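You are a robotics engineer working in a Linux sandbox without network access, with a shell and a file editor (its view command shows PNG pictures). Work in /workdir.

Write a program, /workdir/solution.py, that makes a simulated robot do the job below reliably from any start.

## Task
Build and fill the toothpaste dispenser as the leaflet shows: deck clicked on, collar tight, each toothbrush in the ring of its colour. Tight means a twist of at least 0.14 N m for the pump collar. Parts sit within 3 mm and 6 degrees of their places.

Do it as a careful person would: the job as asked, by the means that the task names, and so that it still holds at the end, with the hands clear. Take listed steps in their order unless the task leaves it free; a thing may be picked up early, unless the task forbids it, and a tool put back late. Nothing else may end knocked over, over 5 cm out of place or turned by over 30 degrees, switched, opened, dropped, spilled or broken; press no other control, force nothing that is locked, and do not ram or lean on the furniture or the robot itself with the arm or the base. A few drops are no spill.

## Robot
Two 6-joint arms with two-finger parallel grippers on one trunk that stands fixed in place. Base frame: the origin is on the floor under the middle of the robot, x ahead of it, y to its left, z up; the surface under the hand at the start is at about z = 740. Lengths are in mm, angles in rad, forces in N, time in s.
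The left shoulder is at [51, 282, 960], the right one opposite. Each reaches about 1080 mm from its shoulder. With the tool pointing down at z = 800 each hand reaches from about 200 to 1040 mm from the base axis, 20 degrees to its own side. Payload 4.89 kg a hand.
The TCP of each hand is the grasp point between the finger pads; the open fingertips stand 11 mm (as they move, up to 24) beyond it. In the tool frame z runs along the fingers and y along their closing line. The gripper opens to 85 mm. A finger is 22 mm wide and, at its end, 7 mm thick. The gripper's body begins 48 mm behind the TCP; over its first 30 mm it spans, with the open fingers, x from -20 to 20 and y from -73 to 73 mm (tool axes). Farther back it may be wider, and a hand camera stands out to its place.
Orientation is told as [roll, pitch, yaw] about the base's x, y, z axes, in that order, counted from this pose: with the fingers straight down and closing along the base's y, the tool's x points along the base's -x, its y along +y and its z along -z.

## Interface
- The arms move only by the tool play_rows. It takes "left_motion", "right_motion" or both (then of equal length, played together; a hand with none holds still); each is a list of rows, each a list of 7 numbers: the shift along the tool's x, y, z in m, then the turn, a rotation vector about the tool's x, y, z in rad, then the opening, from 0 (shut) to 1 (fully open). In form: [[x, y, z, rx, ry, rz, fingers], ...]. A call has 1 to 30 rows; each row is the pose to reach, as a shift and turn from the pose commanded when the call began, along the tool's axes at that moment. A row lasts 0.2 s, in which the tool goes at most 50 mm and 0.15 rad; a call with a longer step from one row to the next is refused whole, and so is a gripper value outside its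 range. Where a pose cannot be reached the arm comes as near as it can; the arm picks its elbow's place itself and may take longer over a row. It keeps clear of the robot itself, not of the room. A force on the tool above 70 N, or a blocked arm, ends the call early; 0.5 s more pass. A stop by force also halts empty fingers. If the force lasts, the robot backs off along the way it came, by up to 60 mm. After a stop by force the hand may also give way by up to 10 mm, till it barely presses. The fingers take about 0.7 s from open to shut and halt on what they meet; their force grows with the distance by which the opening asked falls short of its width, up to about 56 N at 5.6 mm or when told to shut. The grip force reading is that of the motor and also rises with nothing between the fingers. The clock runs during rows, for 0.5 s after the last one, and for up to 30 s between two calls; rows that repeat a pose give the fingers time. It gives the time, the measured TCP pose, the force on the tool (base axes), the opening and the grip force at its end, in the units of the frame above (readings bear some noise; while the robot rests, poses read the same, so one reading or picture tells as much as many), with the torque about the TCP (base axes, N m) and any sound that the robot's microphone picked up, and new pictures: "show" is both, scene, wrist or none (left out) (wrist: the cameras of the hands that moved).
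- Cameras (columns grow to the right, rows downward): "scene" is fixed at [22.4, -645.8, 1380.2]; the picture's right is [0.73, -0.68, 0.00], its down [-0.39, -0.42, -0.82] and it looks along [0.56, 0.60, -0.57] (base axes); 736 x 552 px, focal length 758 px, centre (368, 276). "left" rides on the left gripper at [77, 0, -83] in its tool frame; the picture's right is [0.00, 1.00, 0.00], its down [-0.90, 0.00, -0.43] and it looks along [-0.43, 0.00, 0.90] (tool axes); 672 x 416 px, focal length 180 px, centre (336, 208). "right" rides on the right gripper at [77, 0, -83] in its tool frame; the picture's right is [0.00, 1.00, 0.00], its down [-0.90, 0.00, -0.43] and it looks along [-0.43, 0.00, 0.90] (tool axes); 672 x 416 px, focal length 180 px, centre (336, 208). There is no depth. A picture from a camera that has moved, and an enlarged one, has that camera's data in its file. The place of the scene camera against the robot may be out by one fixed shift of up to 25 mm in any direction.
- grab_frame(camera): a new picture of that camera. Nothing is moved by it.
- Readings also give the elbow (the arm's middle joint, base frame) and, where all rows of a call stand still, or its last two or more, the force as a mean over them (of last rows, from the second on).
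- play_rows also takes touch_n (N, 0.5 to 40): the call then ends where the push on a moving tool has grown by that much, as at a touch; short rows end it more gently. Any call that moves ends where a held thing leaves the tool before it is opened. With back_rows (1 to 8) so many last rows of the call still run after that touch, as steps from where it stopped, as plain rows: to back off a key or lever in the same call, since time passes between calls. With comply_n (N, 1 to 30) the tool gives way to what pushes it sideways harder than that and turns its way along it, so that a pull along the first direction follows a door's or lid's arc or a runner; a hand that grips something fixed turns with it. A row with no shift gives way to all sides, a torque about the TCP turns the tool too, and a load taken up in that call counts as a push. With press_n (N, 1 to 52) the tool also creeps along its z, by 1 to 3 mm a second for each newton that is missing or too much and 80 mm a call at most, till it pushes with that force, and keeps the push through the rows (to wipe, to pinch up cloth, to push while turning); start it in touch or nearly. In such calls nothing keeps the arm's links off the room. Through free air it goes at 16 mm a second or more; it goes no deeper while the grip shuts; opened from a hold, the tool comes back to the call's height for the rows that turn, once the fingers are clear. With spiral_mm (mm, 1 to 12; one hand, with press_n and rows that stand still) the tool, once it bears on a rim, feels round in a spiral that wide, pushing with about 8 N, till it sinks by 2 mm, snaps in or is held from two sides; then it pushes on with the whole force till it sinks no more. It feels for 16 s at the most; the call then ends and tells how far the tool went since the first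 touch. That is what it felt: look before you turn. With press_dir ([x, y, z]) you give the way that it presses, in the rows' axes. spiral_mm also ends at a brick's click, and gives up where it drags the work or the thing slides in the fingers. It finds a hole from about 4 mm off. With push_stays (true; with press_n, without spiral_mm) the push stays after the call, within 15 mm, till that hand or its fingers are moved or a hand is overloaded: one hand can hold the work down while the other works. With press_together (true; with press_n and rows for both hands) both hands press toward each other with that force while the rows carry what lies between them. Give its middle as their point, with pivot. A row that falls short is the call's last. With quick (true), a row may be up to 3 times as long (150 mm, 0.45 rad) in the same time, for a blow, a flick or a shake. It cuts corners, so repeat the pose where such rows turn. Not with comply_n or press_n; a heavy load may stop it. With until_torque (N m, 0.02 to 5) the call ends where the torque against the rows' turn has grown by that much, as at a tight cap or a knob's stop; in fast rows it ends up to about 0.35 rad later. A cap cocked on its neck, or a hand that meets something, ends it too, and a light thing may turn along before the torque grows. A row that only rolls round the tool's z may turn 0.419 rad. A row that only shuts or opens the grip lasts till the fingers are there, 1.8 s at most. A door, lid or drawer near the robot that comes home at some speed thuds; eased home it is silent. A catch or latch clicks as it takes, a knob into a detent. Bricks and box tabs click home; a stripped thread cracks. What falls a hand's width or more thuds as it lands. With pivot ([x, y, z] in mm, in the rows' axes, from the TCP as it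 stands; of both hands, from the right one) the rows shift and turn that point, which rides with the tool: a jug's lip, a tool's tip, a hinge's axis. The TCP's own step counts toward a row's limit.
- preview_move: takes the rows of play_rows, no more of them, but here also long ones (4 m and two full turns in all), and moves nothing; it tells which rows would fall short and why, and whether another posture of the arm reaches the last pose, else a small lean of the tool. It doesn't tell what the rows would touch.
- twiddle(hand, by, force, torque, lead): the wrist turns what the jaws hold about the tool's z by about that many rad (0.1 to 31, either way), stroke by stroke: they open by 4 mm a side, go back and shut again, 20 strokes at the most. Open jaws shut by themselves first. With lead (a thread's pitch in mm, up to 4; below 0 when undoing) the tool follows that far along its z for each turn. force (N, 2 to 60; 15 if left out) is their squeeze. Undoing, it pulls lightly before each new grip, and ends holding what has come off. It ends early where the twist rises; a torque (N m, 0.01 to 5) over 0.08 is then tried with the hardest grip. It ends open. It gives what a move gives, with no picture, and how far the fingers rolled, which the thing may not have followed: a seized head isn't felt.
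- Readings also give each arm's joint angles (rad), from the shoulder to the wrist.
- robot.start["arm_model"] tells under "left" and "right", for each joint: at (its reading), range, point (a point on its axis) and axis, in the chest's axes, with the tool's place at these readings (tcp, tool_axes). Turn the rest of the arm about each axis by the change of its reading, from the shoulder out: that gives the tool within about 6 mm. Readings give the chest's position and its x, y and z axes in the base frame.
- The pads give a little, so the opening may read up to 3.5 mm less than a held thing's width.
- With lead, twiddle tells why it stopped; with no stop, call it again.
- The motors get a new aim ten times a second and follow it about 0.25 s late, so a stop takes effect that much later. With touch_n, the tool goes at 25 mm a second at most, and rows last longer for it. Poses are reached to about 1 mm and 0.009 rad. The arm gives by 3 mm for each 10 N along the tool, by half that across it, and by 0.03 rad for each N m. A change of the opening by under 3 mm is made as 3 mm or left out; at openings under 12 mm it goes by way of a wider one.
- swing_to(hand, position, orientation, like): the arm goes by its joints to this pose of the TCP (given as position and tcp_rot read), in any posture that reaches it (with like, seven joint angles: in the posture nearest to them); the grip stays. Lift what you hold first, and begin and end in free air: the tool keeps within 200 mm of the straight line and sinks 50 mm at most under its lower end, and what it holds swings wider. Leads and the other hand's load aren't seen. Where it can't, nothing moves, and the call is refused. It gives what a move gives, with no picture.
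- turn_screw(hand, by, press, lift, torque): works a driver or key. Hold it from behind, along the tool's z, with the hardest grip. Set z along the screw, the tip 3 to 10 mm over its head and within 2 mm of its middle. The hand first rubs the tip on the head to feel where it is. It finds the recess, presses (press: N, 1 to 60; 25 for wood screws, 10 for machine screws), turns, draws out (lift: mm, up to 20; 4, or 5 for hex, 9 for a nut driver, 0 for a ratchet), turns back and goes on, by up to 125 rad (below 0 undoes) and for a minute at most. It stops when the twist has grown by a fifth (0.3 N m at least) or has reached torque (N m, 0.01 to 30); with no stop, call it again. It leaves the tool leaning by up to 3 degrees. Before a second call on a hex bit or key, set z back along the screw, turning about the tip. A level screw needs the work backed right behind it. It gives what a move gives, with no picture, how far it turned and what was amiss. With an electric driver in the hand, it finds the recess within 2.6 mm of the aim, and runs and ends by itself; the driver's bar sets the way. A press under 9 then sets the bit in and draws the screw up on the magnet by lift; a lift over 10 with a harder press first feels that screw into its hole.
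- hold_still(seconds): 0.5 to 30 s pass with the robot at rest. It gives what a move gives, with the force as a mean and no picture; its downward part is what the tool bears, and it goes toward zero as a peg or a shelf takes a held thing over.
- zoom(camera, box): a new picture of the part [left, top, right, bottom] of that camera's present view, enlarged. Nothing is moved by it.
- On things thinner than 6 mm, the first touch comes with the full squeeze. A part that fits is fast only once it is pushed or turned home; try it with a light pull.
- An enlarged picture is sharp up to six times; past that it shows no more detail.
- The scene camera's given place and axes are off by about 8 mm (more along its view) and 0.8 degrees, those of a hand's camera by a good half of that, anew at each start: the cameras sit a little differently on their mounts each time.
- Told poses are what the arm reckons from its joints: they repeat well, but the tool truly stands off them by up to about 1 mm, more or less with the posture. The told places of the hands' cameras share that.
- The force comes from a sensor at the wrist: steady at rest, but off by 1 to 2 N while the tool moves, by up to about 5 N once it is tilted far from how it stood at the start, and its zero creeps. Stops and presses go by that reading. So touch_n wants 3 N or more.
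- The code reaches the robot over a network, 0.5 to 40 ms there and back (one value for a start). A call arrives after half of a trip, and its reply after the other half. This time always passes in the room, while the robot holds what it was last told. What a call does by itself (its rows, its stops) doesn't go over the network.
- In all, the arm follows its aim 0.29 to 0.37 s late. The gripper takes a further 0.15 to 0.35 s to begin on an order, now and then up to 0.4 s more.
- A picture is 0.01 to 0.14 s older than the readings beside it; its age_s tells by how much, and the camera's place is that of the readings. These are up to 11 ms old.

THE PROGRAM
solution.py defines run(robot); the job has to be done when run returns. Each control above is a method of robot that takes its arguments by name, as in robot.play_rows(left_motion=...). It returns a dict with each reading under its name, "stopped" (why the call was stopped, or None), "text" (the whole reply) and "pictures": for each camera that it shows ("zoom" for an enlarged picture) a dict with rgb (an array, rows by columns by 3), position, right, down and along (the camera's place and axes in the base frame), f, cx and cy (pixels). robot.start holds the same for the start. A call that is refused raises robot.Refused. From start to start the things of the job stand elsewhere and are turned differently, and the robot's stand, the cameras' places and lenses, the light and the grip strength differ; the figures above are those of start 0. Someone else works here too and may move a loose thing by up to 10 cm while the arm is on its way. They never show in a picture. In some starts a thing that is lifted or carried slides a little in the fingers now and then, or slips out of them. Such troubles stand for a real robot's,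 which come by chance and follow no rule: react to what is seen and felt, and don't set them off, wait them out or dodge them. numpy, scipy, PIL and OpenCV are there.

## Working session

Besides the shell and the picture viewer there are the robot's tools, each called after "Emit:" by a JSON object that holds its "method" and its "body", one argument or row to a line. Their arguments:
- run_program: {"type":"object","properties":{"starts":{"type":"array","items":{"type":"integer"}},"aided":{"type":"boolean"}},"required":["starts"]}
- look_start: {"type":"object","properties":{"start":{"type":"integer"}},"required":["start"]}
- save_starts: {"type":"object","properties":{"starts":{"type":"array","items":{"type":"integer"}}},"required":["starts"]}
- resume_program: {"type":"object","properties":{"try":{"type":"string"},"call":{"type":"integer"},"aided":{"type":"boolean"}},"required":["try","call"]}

Start 0 reads:
t: 0.0
left_position: [625.5, 248.0, 1002.7]
left_tcp_rot: [0.0, 0.0, 0.0]
left_contact_force: [0.0, 0.0, 0.0]
left_moment: [0.0, 0.0, 0.0]
left_gripper_width: 85.0
left_gripper_force: 0.0
left_joint angles: [0.066, 0.25, 0.0, 1.651, 1.901, 1.571, 0.066]
left_elbow: [164.0, 405.9, 1372.1]
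right_position: [511.9, -227.6, 1059.5]
right_tcp_rot: [0.0, 0.0, 0.0]
right_contact_force: [0.0, 0.0, 0.0]
right_moment: [0.0, 0.0, 0.0]
right_gripper_width: 85.0
right_gripper_force: 0.0
right_joint angles: [0.126, -0.024, 0.0, 1.808, 1.784, 1.571, 0.126]
right_elbow: [48.8, -414.0, 1385.1]
chest position: [-0.0, 0.1, 959.8]
chest axes: [[1.0, 0.0, 0.0], [0.0, 1.0, 0.0], [0.0, 0.0, 1.0]]
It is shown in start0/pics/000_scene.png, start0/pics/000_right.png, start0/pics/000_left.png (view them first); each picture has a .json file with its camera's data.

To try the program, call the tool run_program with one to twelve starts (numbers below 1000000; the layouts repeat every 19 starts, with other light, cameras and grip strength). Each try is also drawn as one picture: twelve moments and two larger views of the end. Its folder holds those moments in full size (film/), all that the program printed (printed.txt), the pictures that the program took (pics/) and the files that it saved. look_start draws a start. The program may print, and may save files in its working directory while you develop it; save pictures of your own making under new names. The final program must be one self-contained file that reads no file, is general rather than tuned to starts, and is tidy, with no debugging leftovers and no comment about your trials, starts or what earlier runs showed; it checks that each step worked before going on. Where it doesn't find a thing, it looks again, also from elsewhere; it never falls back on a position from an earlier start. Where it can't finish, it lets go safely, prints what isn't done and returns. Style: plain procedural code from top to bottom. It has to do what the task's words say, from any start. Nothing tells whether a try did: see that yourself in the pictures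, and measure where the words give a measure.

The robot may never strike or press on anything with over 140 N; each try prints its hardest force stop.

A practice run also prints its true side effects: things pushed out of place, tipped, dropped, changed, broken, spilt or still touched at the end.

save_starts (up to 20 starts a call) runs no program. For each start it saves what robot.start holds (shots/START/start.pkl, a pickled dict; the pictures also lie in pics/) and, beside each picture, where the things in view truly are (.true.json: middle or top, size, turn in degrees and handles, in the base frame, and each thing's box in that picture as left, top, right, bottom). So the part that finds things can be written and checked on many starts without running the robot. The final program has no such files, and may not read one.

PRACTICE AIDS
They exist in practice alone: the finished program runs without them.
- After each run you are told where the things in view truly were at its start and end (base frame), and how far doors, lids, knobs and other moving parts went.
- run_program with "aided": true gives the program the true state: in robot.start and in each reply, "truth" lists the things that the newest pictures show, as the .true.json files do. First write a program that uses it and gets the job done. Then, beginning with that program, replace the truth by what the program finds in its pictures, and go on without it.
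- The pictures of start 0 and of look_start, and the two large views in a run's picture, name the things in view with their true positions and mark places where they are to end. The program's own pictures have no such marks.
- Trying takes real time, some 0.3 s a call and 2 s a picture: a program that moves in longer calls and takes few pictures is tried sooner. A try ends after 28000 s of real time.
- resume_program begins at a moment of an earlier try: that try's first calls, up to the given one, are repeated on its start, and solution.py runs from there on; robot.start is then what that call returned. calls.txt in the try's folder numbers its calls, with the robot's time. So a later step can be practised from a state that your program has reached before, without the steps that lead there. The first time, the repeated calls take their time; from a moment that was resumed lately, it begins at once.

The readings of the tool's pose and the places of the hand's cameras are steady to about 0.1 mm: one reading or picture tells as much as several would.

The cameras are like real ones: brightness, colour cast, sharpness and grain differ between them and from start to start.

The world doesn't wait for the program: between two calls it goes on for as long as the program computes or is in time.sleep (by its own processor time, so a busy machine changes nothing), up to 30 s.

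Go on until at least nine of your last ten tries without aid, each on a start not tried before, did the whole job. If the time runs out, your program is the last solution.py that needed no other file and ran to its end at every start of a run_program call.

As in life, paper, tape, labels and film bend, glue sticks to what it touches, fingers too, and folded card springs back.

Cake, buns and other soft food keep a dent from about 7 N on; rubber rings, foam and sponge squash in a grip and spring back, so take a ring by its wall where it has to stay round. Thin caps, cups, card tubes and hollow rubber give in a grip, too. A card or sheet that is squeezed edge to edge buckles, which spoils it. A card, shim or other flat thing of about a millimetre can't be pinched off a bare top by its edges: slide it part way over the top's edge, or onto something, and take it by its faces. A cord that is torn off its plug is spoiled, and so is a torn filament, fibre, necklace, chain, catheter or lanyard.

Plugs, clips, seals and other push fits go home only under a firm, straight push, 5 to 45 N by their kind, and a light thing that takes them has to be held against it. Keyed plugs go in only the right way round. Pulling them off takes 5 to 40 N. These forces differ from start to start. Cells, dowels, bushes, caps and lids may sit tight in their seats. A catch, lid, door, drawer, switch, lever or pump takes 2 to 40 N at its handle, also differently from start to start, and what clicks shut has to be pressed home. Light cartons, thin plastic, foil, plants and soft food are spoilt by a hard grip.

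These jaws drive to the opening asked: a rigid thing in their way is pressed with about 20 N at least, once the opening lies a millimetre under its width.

```bash
cd /workdir; ls -laR . | head -60; cat start0/pics/*.json; nproc; free -g
```

```text
.:
total 16
drwxr-xr-x  4 agent agent 4096 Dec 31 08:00 .
drwxr-xr-x 22 root  root  4096 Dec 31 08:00 ..
drwxr-xr-x  2 agent agent 4096 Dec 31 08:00 pics
drwxr-xr-x  3 agent agent 4096 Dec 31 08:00 start0

./pics:
total 8
drwxr-xr-x 2 agent agent 4096 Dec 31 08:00 .
drwxr-xr-x 4 agent agent 4096 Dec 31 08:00 ..

./start0:
total 12
drwxr-xr-x 3 agent agent 4096 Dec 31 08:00 .
drwxr-xr-x 4 agent agent 4096 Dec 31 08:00 ..
drwxr-xr-x 2 agent agent 4096 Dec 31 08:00 pics

./start0/pics:
total 1564
drwxr-xr-x 2 agent agent   4096 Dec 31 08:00 .
drwxr-xr-x 3 agent agent   4096 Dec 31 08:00 ..
-rw-r--r-- 1 agent agent    193 Jan  1  1970 000_left.json
-rw-r--r-- 1 agent agent 460520 Jan  1  1970 000_left.png
-rw-r--r-- 1 agent agent    194 Jan  1  1970 000_right.json
-rw-r--r-- 1 agent agent 466969 Jan  1  1970 000_right.png
-rw-r--r-- 1 agent agent    195 Jan  1  1970 000_scene.json
-rw-r--r-- 1 agent agent 645823 Jan  1  1970 000_scene.png
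{"position": [548.1, 247.8, 1086.9], "right": [0.0011, 1.0, 0.0006], "down": [0.9026, -0.0012, 0.4306], "along": [0.4306, 0.0001, -0.9026], "f": 179.7, "cx": 336.0, "cy": 208.0, "age_s": 0.033}{"position": [436.0, -228.1, 1142.9], "right": [0.0006, 1.0, 0.0005], "down": [0.9027, -0.0008, 0.4304], "along": [0.4304, 0.0002, -0.9027], "f": 179.7, "cx": 336.0, "cy": 208.0, "age_s": 0.035}{"position": [22.4, -645.8, 1380.2], "right": [0.7343, -0.6789, 0.0], "down": [-0.385, -0.4164, -0.8236], "along": [0.5591, 0.6048, -0.5671], "f": 758.3, "cx": 368.0, "cy": 276.0, "age_s": 0.036}2
               total        used        free      shared  buff/cache   available
Mem:               3           0           3           0           0           3
Swap:              0           0           0
```

View /workdir/start0/pics/000_scene.png

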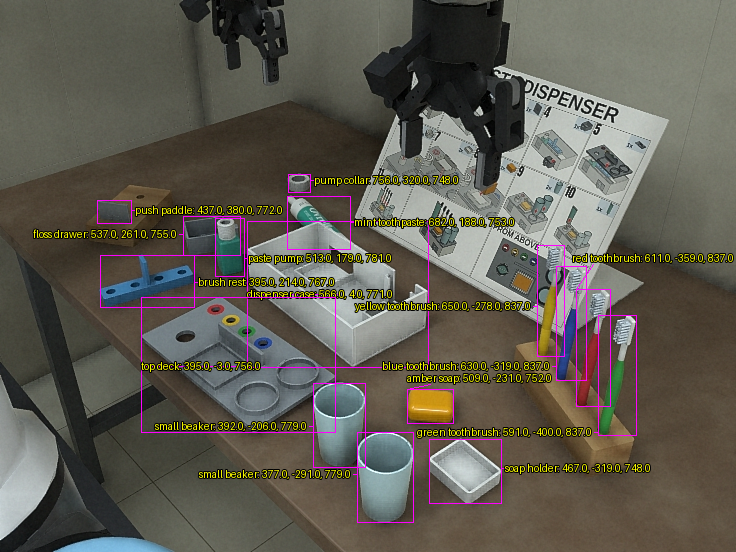

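View /workdir/start0/pics/000_right.png

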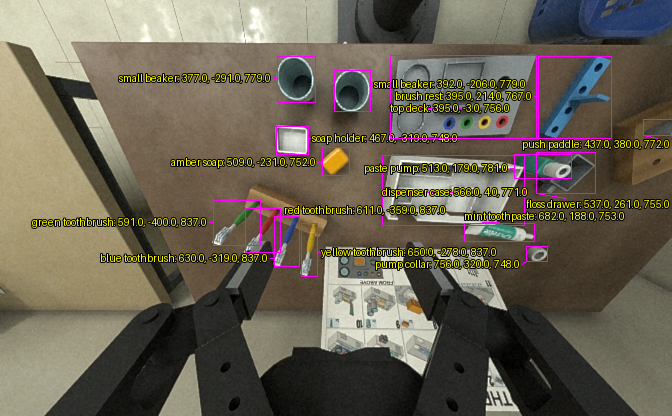

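View /workdir/start0/pics/000_left.png

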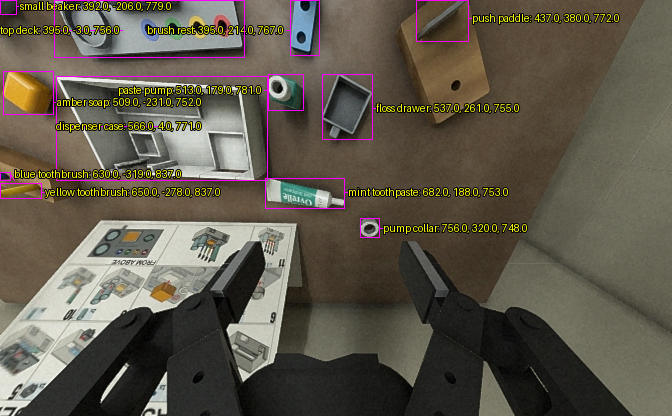

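Emit:
{"method": "save_starts", "body": {
  "starts": [0,1,2,3,4,5,6,7,8,9,10,11,12,13,14,15,16,17,18]
}}

```text
shots/0: start.pkl, pics/000_scene.true.json, pics/000_right.true.json, pics/000_left.true.json
shots/1: start.pkl, pics/000_scene.true.json, pics/000_right.true.json, pics/000_left.true.json
shots/2: start.pkl, pics/000_scene.true.json, pics/000_right.true.json, pics/000_left.true.json
shots/3: start.pkl, pics/000_scene.true.json, pics/000_right.true.json, pics/000_left.true.json
shots/4: start.pkl, pics/000_scene.true.json, pics/000_right.true.json, pics/000_left.true.json
shots/5: start.pkl, pics/000_scene.true.json, pics/000_right.true.json, pics/000_left.true.json
shots/6: start.pkl, pics/000_scene.true.json, pics/000_right.true.json, pics/000_left.true.json
shots/7: start.pkl, pics/000_scene.true.json, pics/000_right.true.json, pics/000_left.true.json
shots/8: start.pkl, pics/000_scene.true.json, pics/000_right.true.json, pics/000_left.true.json
shots/9: start.pkl, pics/000_scene.true.json, pics/000_right.true.json, pics/000_left.true.json
shots/10: start.pkl, pics/000_scene.true.json, pics/000_right.true.json, pics/000_left.true.json
shots/11: start.pkl, pics/000_scene.true.json, pics/000_right.true.json, pics/000_left.true.json
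shots/12: start.pkl, pics/000_scene.true.json, pics/000_right.true.json, pics/000_left.true.json
shots/13: start.pkl, pics/000_scene.true.json, pics/000_right.true.json, pics/000_left.true.json
shots/14: start.pkl, pics/000_scene.true.json, pics/000_right.true.json, pics/000_left.true.json
shots/15: start.pkl, pics/000_scene.true.json, pics/000_right.true.json, pics/000_left.true.json
shots/16: start.pkl, pics/000_scene.true.json, pics/000_right.true.json, pics/000_left.true.json
shots/17: start.pkl, pics/000_scene.true.json, pics/000_right.true.json, pics/000_left.true.json
shots/18: start.pkl, pics/000_scene.true.json, pics/000_right.true.json, pics/000_left.true.json
```

Emit:
{"method": "look_start", "body": {
  "start": 1
}}

```text
t: 0.0
left_position: [594.7, 204.5, 1087.6]
left_tcp_rot: [0.0, 0.0, 0.0]
left_contact_force: [0.0, 0.0, 0.0]
left_moment: [0.0, 0.0, 0.0]
left_gripper_width: 85.2
left_gripper_force: 0.1
left_joint angles: [0.148, 0.171, 0.0, 1.525, 1.696, 1.571, 0.148]
left_elbow: [129.9, 402.2, 1378.9]
right_position: [624.5, -363.7, 1027.7]
right_tcp_rot: [-0.003, -0.002, 0.001]
right_contact_force: [0.0, 0.0, 0.0]
right_moment: [0.0, 0.0, 0.0]
right_gripper_width: 85.2
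right_gripper_force: 0.0
right_joint angles: [-0.138, 0.176, 0.0, 1.677, 1.855, 1.574, -0.14]
right_elbow: [135.0, -423.2, 1377.9]
chest position: [-0.1, 0.1, 959.9]
chest axes: [[1.0, 0.0004, 0.0], [-0.0004, 1.0, 0.0], [0.0, 0.0, 1.0]]
pictures: runs/002_start1/pics/000_scene.png, runs/002_start1/pics/000_right.png, runs/002_start1/pics/000_left.png
```

```bash
cd /workdir; ls -R shots/0; cat shots/0/pics/000_scene.true.json; python3 -c "
import pickle
s=pickle.load(open('shots/0/start.pkl','rb'))
for k,v in s.items():
    if k!='pictures': print(k,v)
print({k:{a:(b if a!='rgb' else b.shape) for a,b in v.items()} for k,v in s['pictures'].items()})
"; python3 --version; pip list 2>/dev/null; which gcc g++ cc
```

```text
shots/0:
pics
start.pkl

shots/0/pics:
000_left.json
000_left.png
000_left.true.json
000_right.json
000_right.png
000_right.true.json
000_scene.json
000_scene.png
000_scene.true.json
{"time_s": 0.0, "things": [{"name": "dispenser case", "centre": [566.0, 4.0, 771.0], "size": [236.0, 126.0, 62.0], "yaw": 87.0, "tilt": 0, "foot_top_z": [740.0, 802.0], "box": [247, 221, 428, 367]}, {"name": "brush rest", "centre": [395.0, 214.0, 767.0], "size": [128.0, 28.0, 54.0], "yaw": -14.0, "tilt": 0, "foot_top_z": [740.0, 794.0], "box": [100, 255, 194, 307]}, {"name": "paste pump", "centre": [513.0, 179.0, 781.0], "size": [32.0, 32.0, 82.0], "yaw": -18.0, "tilt": 0, "foot_top_z": [740.0, 822.0], "box": [215, 218, 244, 276]}, {"name": "push paddle", "centre": [437.0, 380.0, 772.0], "size": [52.0, 5.0, 57.0], "yaw": -57.0, "tilt": 0, "foot_top_z": [744.0, 801.0], "box": [97, 200, 131, 223]}, {"name": "floss drawer", "centre": [537.0, 261.0, 755.0], "size": [56.0, 82.0, 30.0], "yaw": 65.0, "tilt": 0, "foot_top_z": [740.0, 770.0], "box": [183, 216, 240, 255]}, {"name": "mint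 toothpaste", "centre": [682.0, 188.0, 753.0], "size": [50.0, 34.0, 155.0], "yaw": -7.0, "tilt": 97, "foot_top_z": [724.0, 782.0], "box": [287, 196, 350, 249]}, {"name": "red toothbrush", "centre": [611.0, -359.0, 837.0], "size": [13.0, 18.0, 186.0], "yaw": -116.0, "tilt": 0, "foot_top_z": [744.0, 930.0], "box": [576, 289, 610, 406]}, {"name": "yellow toothbrush", "centre": [650.0, -278.0, 837.0], "size": [13.0, 18.0, 186.0], "yaw": -116.0, "tilt": 0, "foot_top_z": [744.0, 930.0], "box": [537, 245, 564, 356]}, {"name": "green toothbrush", "centre": [591.0, -400.0, 837.0], "size": [13.0, 18.0, 186.0], "yaw": -116.0, "tilt": 0, "foot_top_z": [744.0, 930.0], "box": [598, 315, 636, 435]}, {"name": "blue toothbrush", "centre": [630.0, -319.0, 837.0], "size": [13.0, 18.0, 186.0], "yaw": -116.0, "tilt": 0, "foot_top_z": [744.0, 930.0], "box": [556, 266, 586, 380]}, {"name": "small beaker", "centre": [392.0, -206.0, 779.0], "size": [54.0, 53.0, 78.0], "yaw": 122.0, "tilt": 0, "foot_top_z": [740.0, 818.0], "box": [313, 383, 365, 467]}, {"name": "small beaker", "centre": [377.0, -291.0, 779.0], "size": [54.0, 53.0, 78.0], "yaw": 1.0, "tilt": 0, "foot_top_z": [740.0, 818.0], "box": [357, 432, 413, 522]}, {"name": "soap holder", "centre": [467.0, -319.0, 748.0], "size": [62.0, 50.0, 16.0], "yaw": 86.0, "tilt": 0, "foot_top_z": [740.0, 756.0], "box": [429, 439, 501, 503]}, {"name": "amber soap", "centre": [509.0, -231.0, 752.0], "size": [52.0, 38.0, 24.0], "yaw": 131.0, "tilt": 0, "foot_top_z": [740.0, 764.0], "box": [407, 389, 453, 423]}, {"name": "top deck", "centre": [395.0, -3.0, 756.0], "size": [236.0, 126.0, 32.0], "yaw": -88.0, "tilt": 0, "foot_top_z": [740.0, 772.0], "box": [141, 297, 335, 432]}, {"name": "pump collar", "centre": [756.0, 320.0, 748.0], "size": [38.0, 38.0, 17.0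], "yaw": -63.0, "tilt": 0, "foot_top_z": [740.0, 757.0], "box": [288, 174, 310, 192]}]}stopped None
text t: 0.0
left_position: [625.5, 248.0, 1002.7]
left_tcp_rot: [0.0, 0.0, 0.0]
left_contact_force: [0.0, 0.0, 0.0]
left_moment: [0.0, 0.0, 0.0]
left_gripper_width: 85.0
left_gripper_force: 0.0
left_joint angles: [0.066, 0.25, 0.0, 1.651, 1.901, 1.571, 0.066]
left_elbow: [164.0, 405.9, 1372.1]
right_position: [511.9, -227.6, 1059.5]
right_tcp_rot: [0.0, 0.0, 0.0]
right_contact_force: [0.0, 0.0, 0.0]
right_moment: [0.0, 0.0, 0.0]
right_gripper_width: 85.0
right_gripper_force: 0.0
right_joint angles: [0.126, -0.024, 0.0, 1.808, 1.784, 1.571, 0.126]
right_elbow: [48.8, -414.0, 1385.1]
chest position: [-0.0, 0.1, 959.8]
chest axes: [[1.0, 0.0, 0.0], [0.0, 1.0, 0.0], [0.0, 0.0, 1.0]]
t 0.0
left_position [625.5, 248.0, 1002.7]
left_tcp_rot [0.0, 0.0, 0.0]
left_contact_force [0.0, 0.0, 0.0]
left_moment [0.0, 0.0, 0.0]
left_gripper_width 85.0
left_gripper_force 0.0
left_joint angles [0.066, 0.25, 0.0, 1.651, 1.901, 1.571, 0.066]
left_elbow [164.0, 405.9, 1372.1]
right_position [511.9, -227.6, 1059.5]
right_tcp_rot [0.0, 0.0, 0.0]
right_contact_force [0.0, 0.0, 0.0]
right_moment [0.0, 0.0, 0.0]
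right_gripper_width 85.0
right_gripper_force 0.0
right_joint angles [0.126, -0.024, 0.0, 1.808, 1.784, 1.571, 0.126]
right_elbow [48.8, -414.0, 1385.1]
chest position [-0.0, 0.1, 959.8]
chest axes [[1.0, 0.0, 0.0], [0.0, 1.0, 0.0], [0.0, 0.0, 1.0]]
arm_model {'left': {'at': [0.0672, 0.24941, 0.0, 1.65161, 1.90101, 1.5708, 0.0672], 'range': [[-2.96706, 2.96706], [-1.65806, 1.95477], [0.0, 0.0], [0.03491, 2.86234], [-1.15192, 4.76475], [-2.96706, 2.96706], [-3.05433, 3.05433]], 'point': [[60.0, 420.0, 0.0], [50.7, 282.3, 0.0], [50.7, 282.3, 0.0], [164.2, 406.0, 411.8], [534.2, 381.1, 284.7], [525.7, 254.4, 284.7], [625.5, 247.7, 184.7]], 'axis': [[0.0, 0.0, -1.0], [0.0671, 0.9977, 0.0], [0.0, 0.0, 0.0], [0.0671, 0.9977, 0.0], [-0.0671, -0.9977, 0.0], [0.9977, -0.0671, 0.0], [0.0, 0.0, 1.0]], 'slides': [False, False, False, False, False, False, False], 'tcp': [625.5, 247.7, 42.7], 'tool_axes': [[-1.0, 0.0, 0.0], [0.0, 1.0, 0.0], [0.0, 0.0, -1.0]]}, 'right': {'at': [0.12619, -0.02426, 0.0, 1.80903, 1.7846, 1.5708, 0.12584], 'range': [[-2.96706, 2.96706], [-1.65806, 1.95477], [0.0, 0.0], [0.03491, 2.86234], [-1.15192, 4.76475], [-2.96706, 2.96706], [-3.05433, 3.05433]], 'point': [[60.0, -420.0, 0.0], [42.6, -283.1, 0.0], [42.6, -283.1, 0.0], [48.9, -414.4, 424.9], [428.9, -366.1, 341.6], [413.0, -240.2, 341.6], [512.1, -227.6, 241.6]], 'axis': [[0.0, 0.0, 1.0], [-0.1258, 0.992, 0.0], [0.0, 0.0, 0.0], [-0.1258, 0.992, 0.0], [0.1258, -0.992, 0.0], [-0.9921, -0.1258, 0.0003], [-0.0003, 0.0, -1.0]], 'slides': [False, False, False, False, False, False, False], 'tcp': [512.1, -227.6, 99.5], 'tool_axes': [[-1.0, -0.0003, 0.0003], [-0.0003, 1.0, 0.0], [-0.0003, 0.0, -1.0]]}}
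{'scene': {'position': array([  22.4, -645.8, 1380.2]), 'right': array([ 0.7343, -0.6789,  0.    ]), 'down': array([-0.385 , -0.4164, -0.8236]), 'along': array([ 0.5591,  0.6048, -0.5671]), 'f': 758.3, 'cx': 368.0, 'cy': 276.0, 'age_s': 0.036, 'rgb': (552, 736, 3)}, 'right': {'position': array([ 436. , -228.1, 1142.9]), 'right': array([6.e-04, 1.e+00, 5.e-04]), 'down': array([ 9.027e-01, -8.000e-04,  4.304e-01]), 'along': array([ 4.304e-01,  2.000e-04, -9.027e-01]), 'f': 179.7, 'cx': 336.0, 'cy': 208.0, 'age_s': 0.035, 'rgb': (416, 672, 3)}, 'left': {'position': array([ 548.1,  247.8, 1086.9]), 'right': array([1.1e-03, 1.0e+00, 6.0e-04]), 'down': array([ 0.9026, -0.0012,  0.4306]), 'along': array([ 4.306e-01,  1.000e-04, -9.026e-01]), 'f': 179.7, 'cx': 336.0, 'cy': 208.0, 'age_s': 0.033, 'rgb': (416, 672, 3)}}
Python 3.13.15which: no gcc in (/usr/local/sbin:/usr/local/bin:/usr/sbin:/usr/bin:/sbin:/bin)
which: no g++ in (/usr/local/sbin:/usr/local/bin:/usr/sbin:/usr/bin:/sbin:/bin)
which: no cc in (/usr/local/sbin:/usr/local/bin:/usr/sbin:/usr/bin:/sbin:/bin)
```

View /workdir/runs/002_start1/pics/000_scene.png

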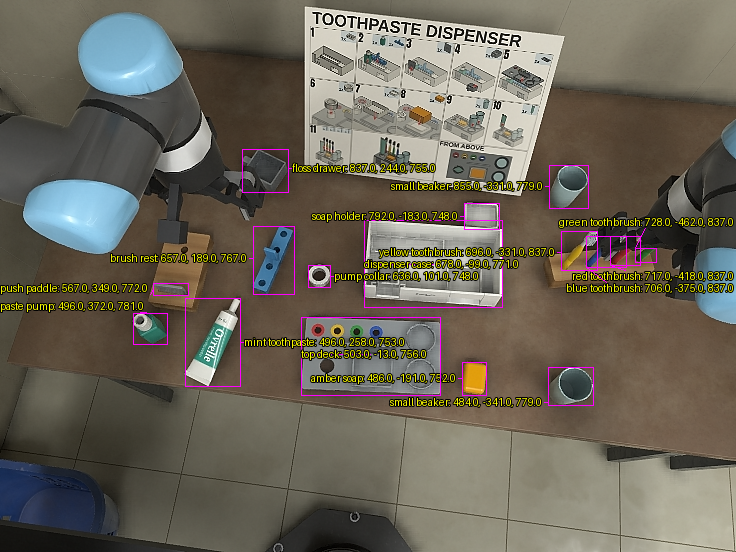

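```bash
cd /workdir; mkdir -p tmp; python3 -c "
import pickle,json,numpy as np,cv2,scipy,PIL
print(cv2.__version__,scipy.__version__,np.__version__,PIL.__version__)
from PIL import Image
for g in range(4):
    M=Image.new('RGB',(736*3,552*2))
    for i in range(6):
        s=g*6+i
        if s>18: break
        M.paste(Image.open(f'shots/{s}/pics/000_scene.png'),(736*(i%3),552*(i//3)))
    M.save(f'tmp/m{g}.png')
for s in range(19):
    d=pickle.load(open(f'shots/{s}/start.pkl','rb'))
    c=d['pictures']['scene']
    print(s,c['position'],c['along'],c['f'],d['pictures']['left']['f'],d['pictures']['right']['f'],d['left_position'],d['right_position'],d['chest position'])
"
cat > solution.py <<'E'
import numpy as np
def run(robot):
    for b in ([295,0,575,210],[300,20,420,110],[380,25,500,115],[450,35,570,125],[300,70,420,160],[380,75,500,165],[440,85,560,175],[300,120,420,210],[420,125,540,215]):
        r=robot.zoom(camera='scene',box=b)
        print(r['text'], r['pictures']['zoom']['rgb'].shape)
E
```

```text
4.12.0 1.16.1 2.3.5 12.3.0
0 [  22.4 -645.8 1380.2] [ 0.5591  0.6048 -0.5671] 758.3 179.7 179.7 [625.5, 248.0, 1002.7] [511.9, -227.6, 1059.5] [-0.0, 0.1, 959.8]
1 [ 298.   -40.4 1784.6] [ 0.3349  0.0442 -0.9412] 601.5 179.7 179.7 [594.7, 204.5, 1087.6] [624.5, -363.7, 1027.7] [-0.1, 0.1, 959.9]
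2 [ 394.7 -881.9 1474.5] [ 0.3257  0.6776 -0.6593] 712.3 179.7 179.7 [545.1, 130.3, 1015.9] [521.9, -346.1, 1018.5] [0.0, -0.0, 960.1]
3 [ 259.5 -127.4 1839.9] [ 0.2538  0.1007 -0.962 ] 594.0 179.7 179.7 [591.0, 79.5, 1044.1] [587.5, -441.0, 1040.0] [-0.3, 0.0, 959.9]
4 [  61.2 -623.4 1906.4] [ 0.3503  0.4751 -0.8072] 758.3 179.7 179.7 [633.1, 284.8, 1044.5] [634.2, -306.8, 1081.5] [-0.0, -0.1, 959.9]
5 [   3.9 -954.2 1526.6] [ 0.3977  0.722  -0.5662] 758.3 179.7 179.7 [522.4, 202.9, 1026.8] [527.5, -189.4, 1065.8] [-0.0, 0.0, 960.0]
6 [  30.9 -850.3 2250.1] [ 0.3358  0.4533 -0.8257] 758.3 179.7 179.7 [541.6, 145.0, 1103.1] [644.2, -325.8, 1019.9] [0.1, -0.0, 960.1]
7 [ -74.1  769.8 1160.7] [ 0.7077 -0.6341 -0.3115] 758.3 179.7 179.7 [613.6, 275.5, 1098.1] [663.5, -308.0, 1084.6] [-0.1, -0.1, 959.9]
8 [   91.1 -1214.4  1553.3] [ 0.3434  0.7592 -0.5528] 758.3 179.7 179.7 [583.9, 133.9, 1000.6] [626.6, -370.8, 1043.0] [-0.1, 0.0, 960.0]
9 [ 520.9  395.4 1718.5] [ 0.126  -0.4972 -0.8584] 479.3 179.7 179.7 [472.3, 43.6, 1102.0] [440.5, -415.3, 1028.5] [0.0, -0.1, 959.9]
10 [ 250.9  751.6 1456.6] [ 0.2916 -0.6974 -0.6547] 640.2 179.7 179.7 [532.5, 176.0, 1106.1] [566.4, -394.8, 1084.1] [0.1, 0.1, 960.1]
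11 [ 163.9  682.8 1375.7] [ 0.4644 -0.6434 -0.6086] 587.0 179.7 179.7 [591.0, 164.6, 1077.8] [667.3, -343.3, 1001.3] [-0.0, 0.0, 960.0]
12 [ 430.2  -95.4 1898.5] [ 0.1796 -0.0052 -0.9837] 664.4 179.7 179.7 [606.1, 198.3, 1094.8] [643.1, -455.9, 1065.0] [-0.0, -0.1, 960.3]
13 [ 441.6  711.  1506.6] [ 0.1977 -0.701  -0.6852] 540.3 179.7 179.7 [525.1, 195.9, 1029.2] [557.2, -276.3, 1092.2] [0.0, 0.0, 959.9]
14 [   73.2 -1080.6  1647.9] [ 0.395   0.6473 -0.6519] 758.3 179.7 179.7 [548.4, 113.4, 1076.1] [578.8, -416.1, 1086.6] [-0.1, -0.1, 960.0]
15 [ 202.2  666.1 1258.6] [ 0.4927 -0.7499 -0.4414] 670.0 179.7 179.7 [582.9, 256.3, 1051.2] [537.2, -342.3, 1038.1] [-0.1, 0.0, 959.9]
16 [ 240.5   15.2 1781.9] [ 0.3189 -0.1345 -0.9382] 678.4 179.7 179.7 [544.5, 134.0, 1068.0] [507.0, -330.2, 1094.6] [0.1, -0.0, 960.0]
17 [  20.8 -573.7 1229. ] [ 0.6735  0.6214 -0.4002] 758.3 179.7 179.7 [565.5, 261.9, 1070.3] [658.5, -175.3, 1028.0] [-0.0, -0.0, 959.9]
18 [-170.2  976.6 1560.6] [ 0.5455 -0.6008 -0.5843] 758.3 179.7 179.7 [603.3, 235.0, 998.3] [560.3, -201.3, 1063.3] [0.0, -0.0, 959.9]
```

Emit:
{"method": "run_program", "body": {
  "starts": [1],
  "aided": true
}}

```text
start 1: the program ran to its end; ended at 0 s after 9 calls; force stops 0; side effects: none; picture: runs/003_start1/film.png
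truly, at the start (base frame, mm): dispenser case middle [678.0, -99.0, 771.0], turned -87.0 degrees; brush rest middle [657.0, 189.0, 767.0], turned 168.0 degrees; paste pump middle [496.0, 372.0, 781.0], turned 129.0 degrees; push paddle middle [567.0, 349.0, 772.0], turned -91.0 degrees; floss drawer middle [837.0, 244.0, 755.0], turned 159.0 degrees; mint toothpaste middle [496.0, 258.0, 753.0], turned -108.0 degrees; red toothbrush middle [717.0, -418.0, 837.0], turned -76.0 degrees; yellow toothbrush middle [696.0, -331.0, 837.0], turned -76.0 degrees; green toothbrush middle [728.0, -462.0, 837.0], turned -76.0 degrees; blue toothbrush middle [706.0, -375.0, 837.0], turned -76.0 degrees; small beaker middle [484.0, -341.0, 779.0], turned -179.0 degrees; small beaker middle [855.0, -331.0, 779.0], turned -43.0 degrees; soap holder middle [792.0, -183.0, 748.0], turned -86.0 degrees; amber soap middle [486.0, -191.0, 752.0], turned 178.0 degrees; top deck middle [503.0, -13.0, 756.0], turned -85.0 degrees; pump collar middle [636.0, 101.0, 748.0], turned -84.0 degrees
truly, at the end (base frame, mm): dispenser case middle [678.0, -99.0, 771.0], turned -87.0 degrees; brush rest middle [657.0, 189.0, 767.0], turned 168.0 degrees; paste pump middle [496.0, 372.0, 781.0], turned 129.0 degrees; push paddle middle [567.0, 349.0, 772.0], turned -91.0 degrees; floss drawer middle [837.0, 244.0, 755.0], turned 159.0 degrees; mint toothpaste middle [496.0, 258.0, 753.0], turned -108.0 degrees; red toothbrush middle [717.0, -418.0, 837.0], turned -76.0 degrees; yellow toothbrush middle [696.0, -331.0, 837.0], turned -76.0 degrees; green toothbrush middle [728.0, -462.0, 837.0], turned -76.0 degrees; blue toothbrush middle [706.0, -375.0, 837.0], turned -76.0 degrees; small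 beaker middle [484.0, -341.0, 779.0], turned -179.0 degrees; small beaker middle [855.0, -331.0, 779.0], turned -43.0 degrees; soap holder middle [792.0, -183.0, 748.0], turned -86.0 degrees; amber soap middle [486.0, -191.0, 752.0], turned 178.0 degrees; top deck middle [503.0, -13.0, 756.0], turned -85.0 degrees; pump collar middle [636.0, 101.0, 748.0], turned -84.0 degrees
2.63 times; it has an f, cx and cy of its own (552, 736, 3)
6.13 times; it has an f, cx and cy of its own (552, 736, 3)
6.13 times; it has an f, cx and cy of its own (552, 736, 3)
6.13 times; it has an f, cx and cy of its own (552, 736, 3)
6.13 times; it has an f, cx and cy of its own (552, 736, 3)
6.13 times; it has an f, cx and cy of its own (552, 736, 3)
6.13 times; it has an f, cx and cy of its own (552, 736, 3)
6.13 times; it has an f, cx and cy of its own (552, 736, 3)
6.13 times; it has an f, cx and cy of its own (552, 736, 3)
```

View /workdir/tmp/m0.png

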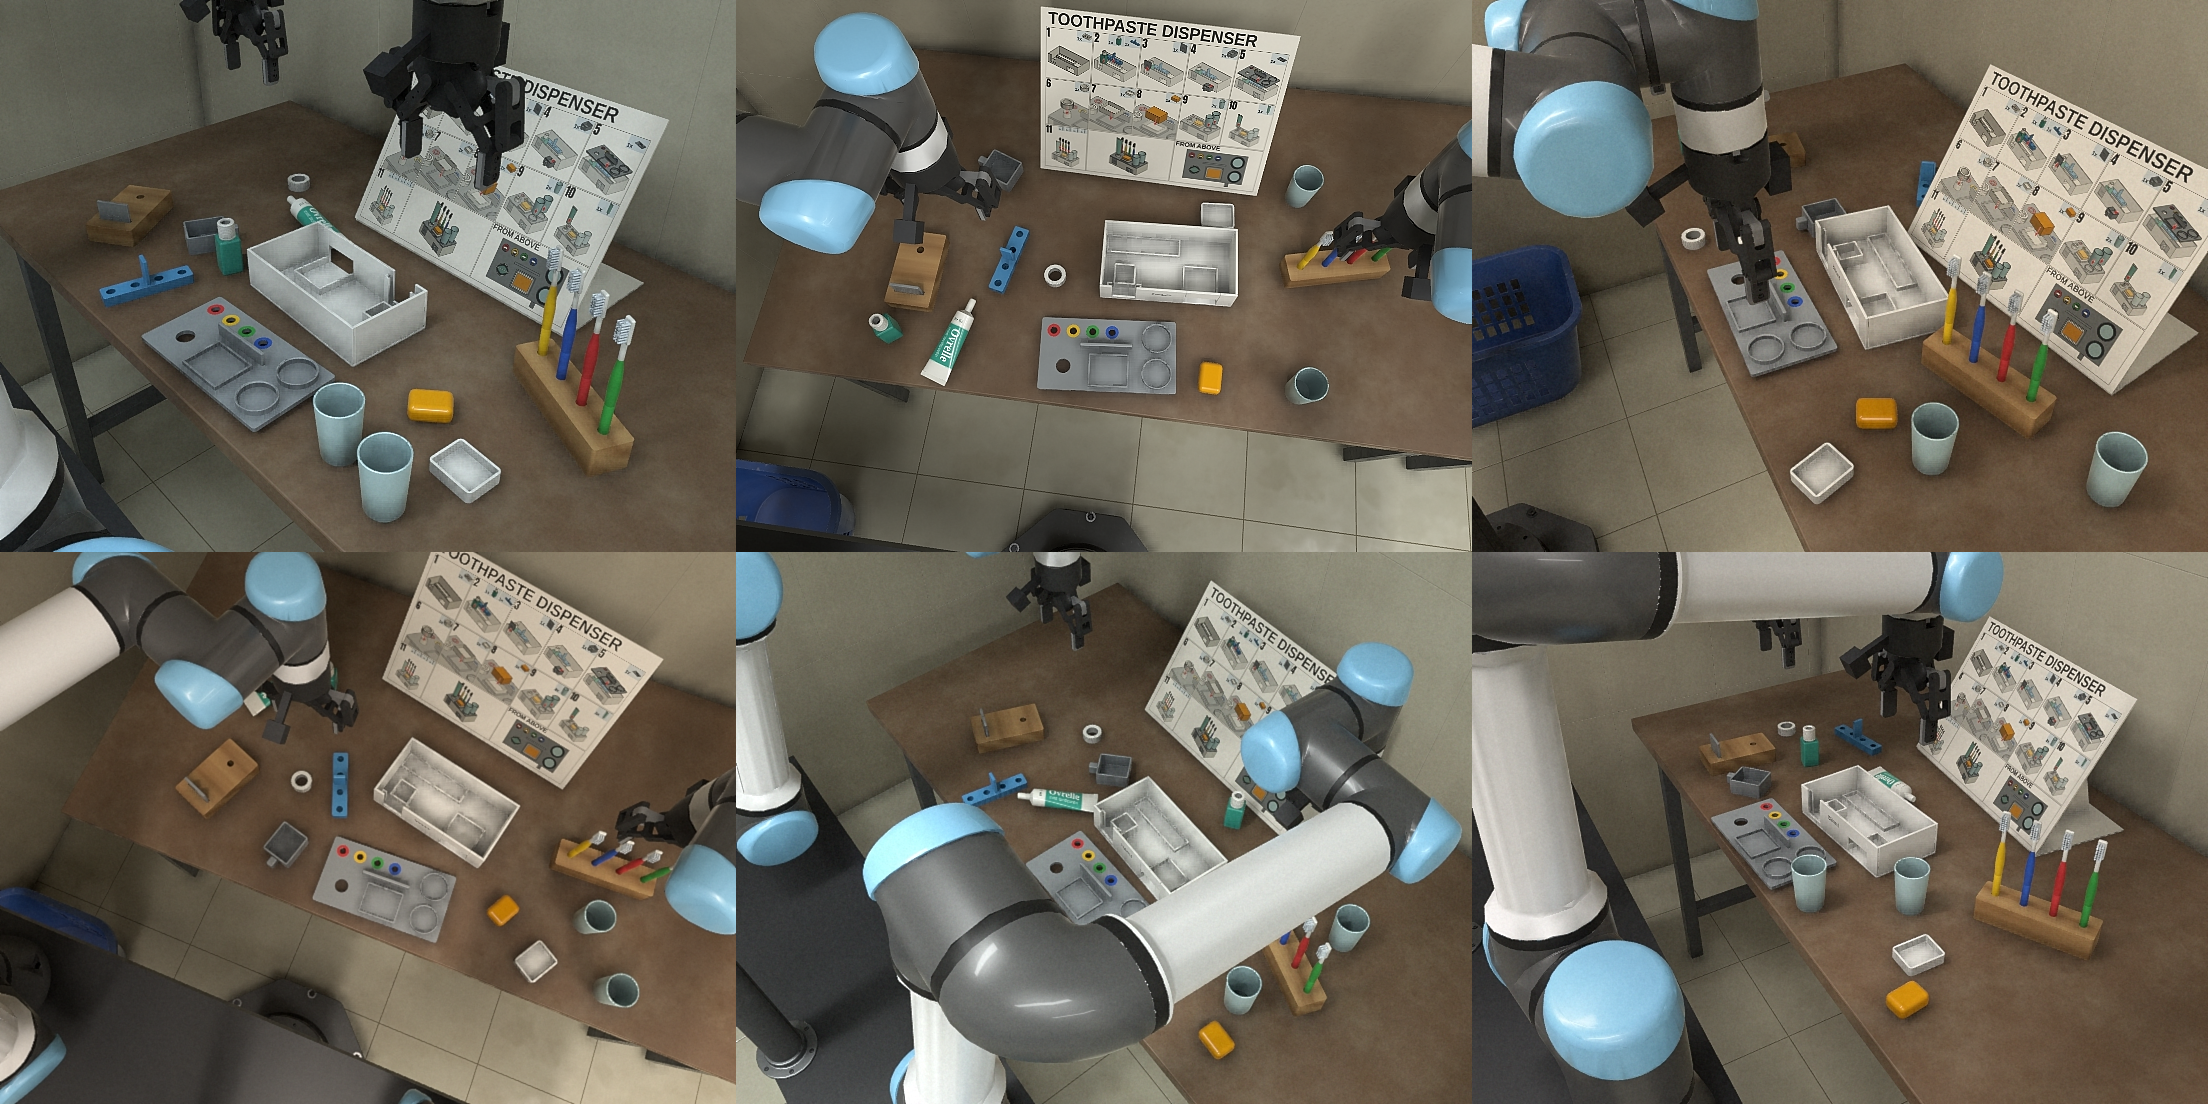

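```bash
cd /workdir; ls -R runs/003_start1; cat runs/003_start1/calls.txt; python3 -c "
from PIL import Image
import glob
fs=sorted(glob.glob('runs/003_start1/pics/*zoom*.png'))
print(fs)
M=Image.new('RGB',(736*3,552*3))
for i,f in enumerate(fs): M.paste(Image.open(f),(736*(i%3),552*(i//3)))
M.save('tmp/leaf.png')
"
```

```text
runs/003_start1:
calls.txt
film
film.png
pics
printed.txt
solution.py

runs/003_start1/film:
00_0s.png
01_0s.png
02_0s.png
03_0s.png
04_0s.png
05_0s.png
06_0s.png
07_0s.png
08_0s.png
09_0s.png
10_0s.png
11_0s.png

runs/003_start1/pics:
000_left.json
000_left.png
000_right.json
000_right.png
000_scene.json
000_scene.png
001_zoom.json
001_zoom.png
002_zoom.json
002_zoom.png
003_zoom.json
003_zoom.png
004_zoom.json
004_zoom.png
005_zoom.json
005_zoom.png
006_zoom.json
006_zoom.png
007_zoom.json
007_zoom.png
008_zoom.json
008_zoom.png
009_zoom.json
009_zoom.png
1 0.0 s zoom
2 0.1 s zoom
3 0.1 s zoom
4 0.1 s zoom
5 0.1 s zoom
6 0.1 s zoom
7 0.1 s zoom
8 0.1 s zoom
9 0.1 s zoom
['runs/003_start1/pics/001_zoom.png', 'runs/003_start1/pics/002_zoom.png', 'runs/003_start1/pics/003_zoom.png', 'runs/003_start1/pics/004_zoom.png', 'runs/003_start1/pics/005_zoom.png', 'runs/003_start1/pics/006_zoom.png', 'runs/003_start1/pics/007_zoom.png', 'runs/003_start1/pics/008_zoom.png', 'runs/003_start1/pics/009_zoom.png']
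```

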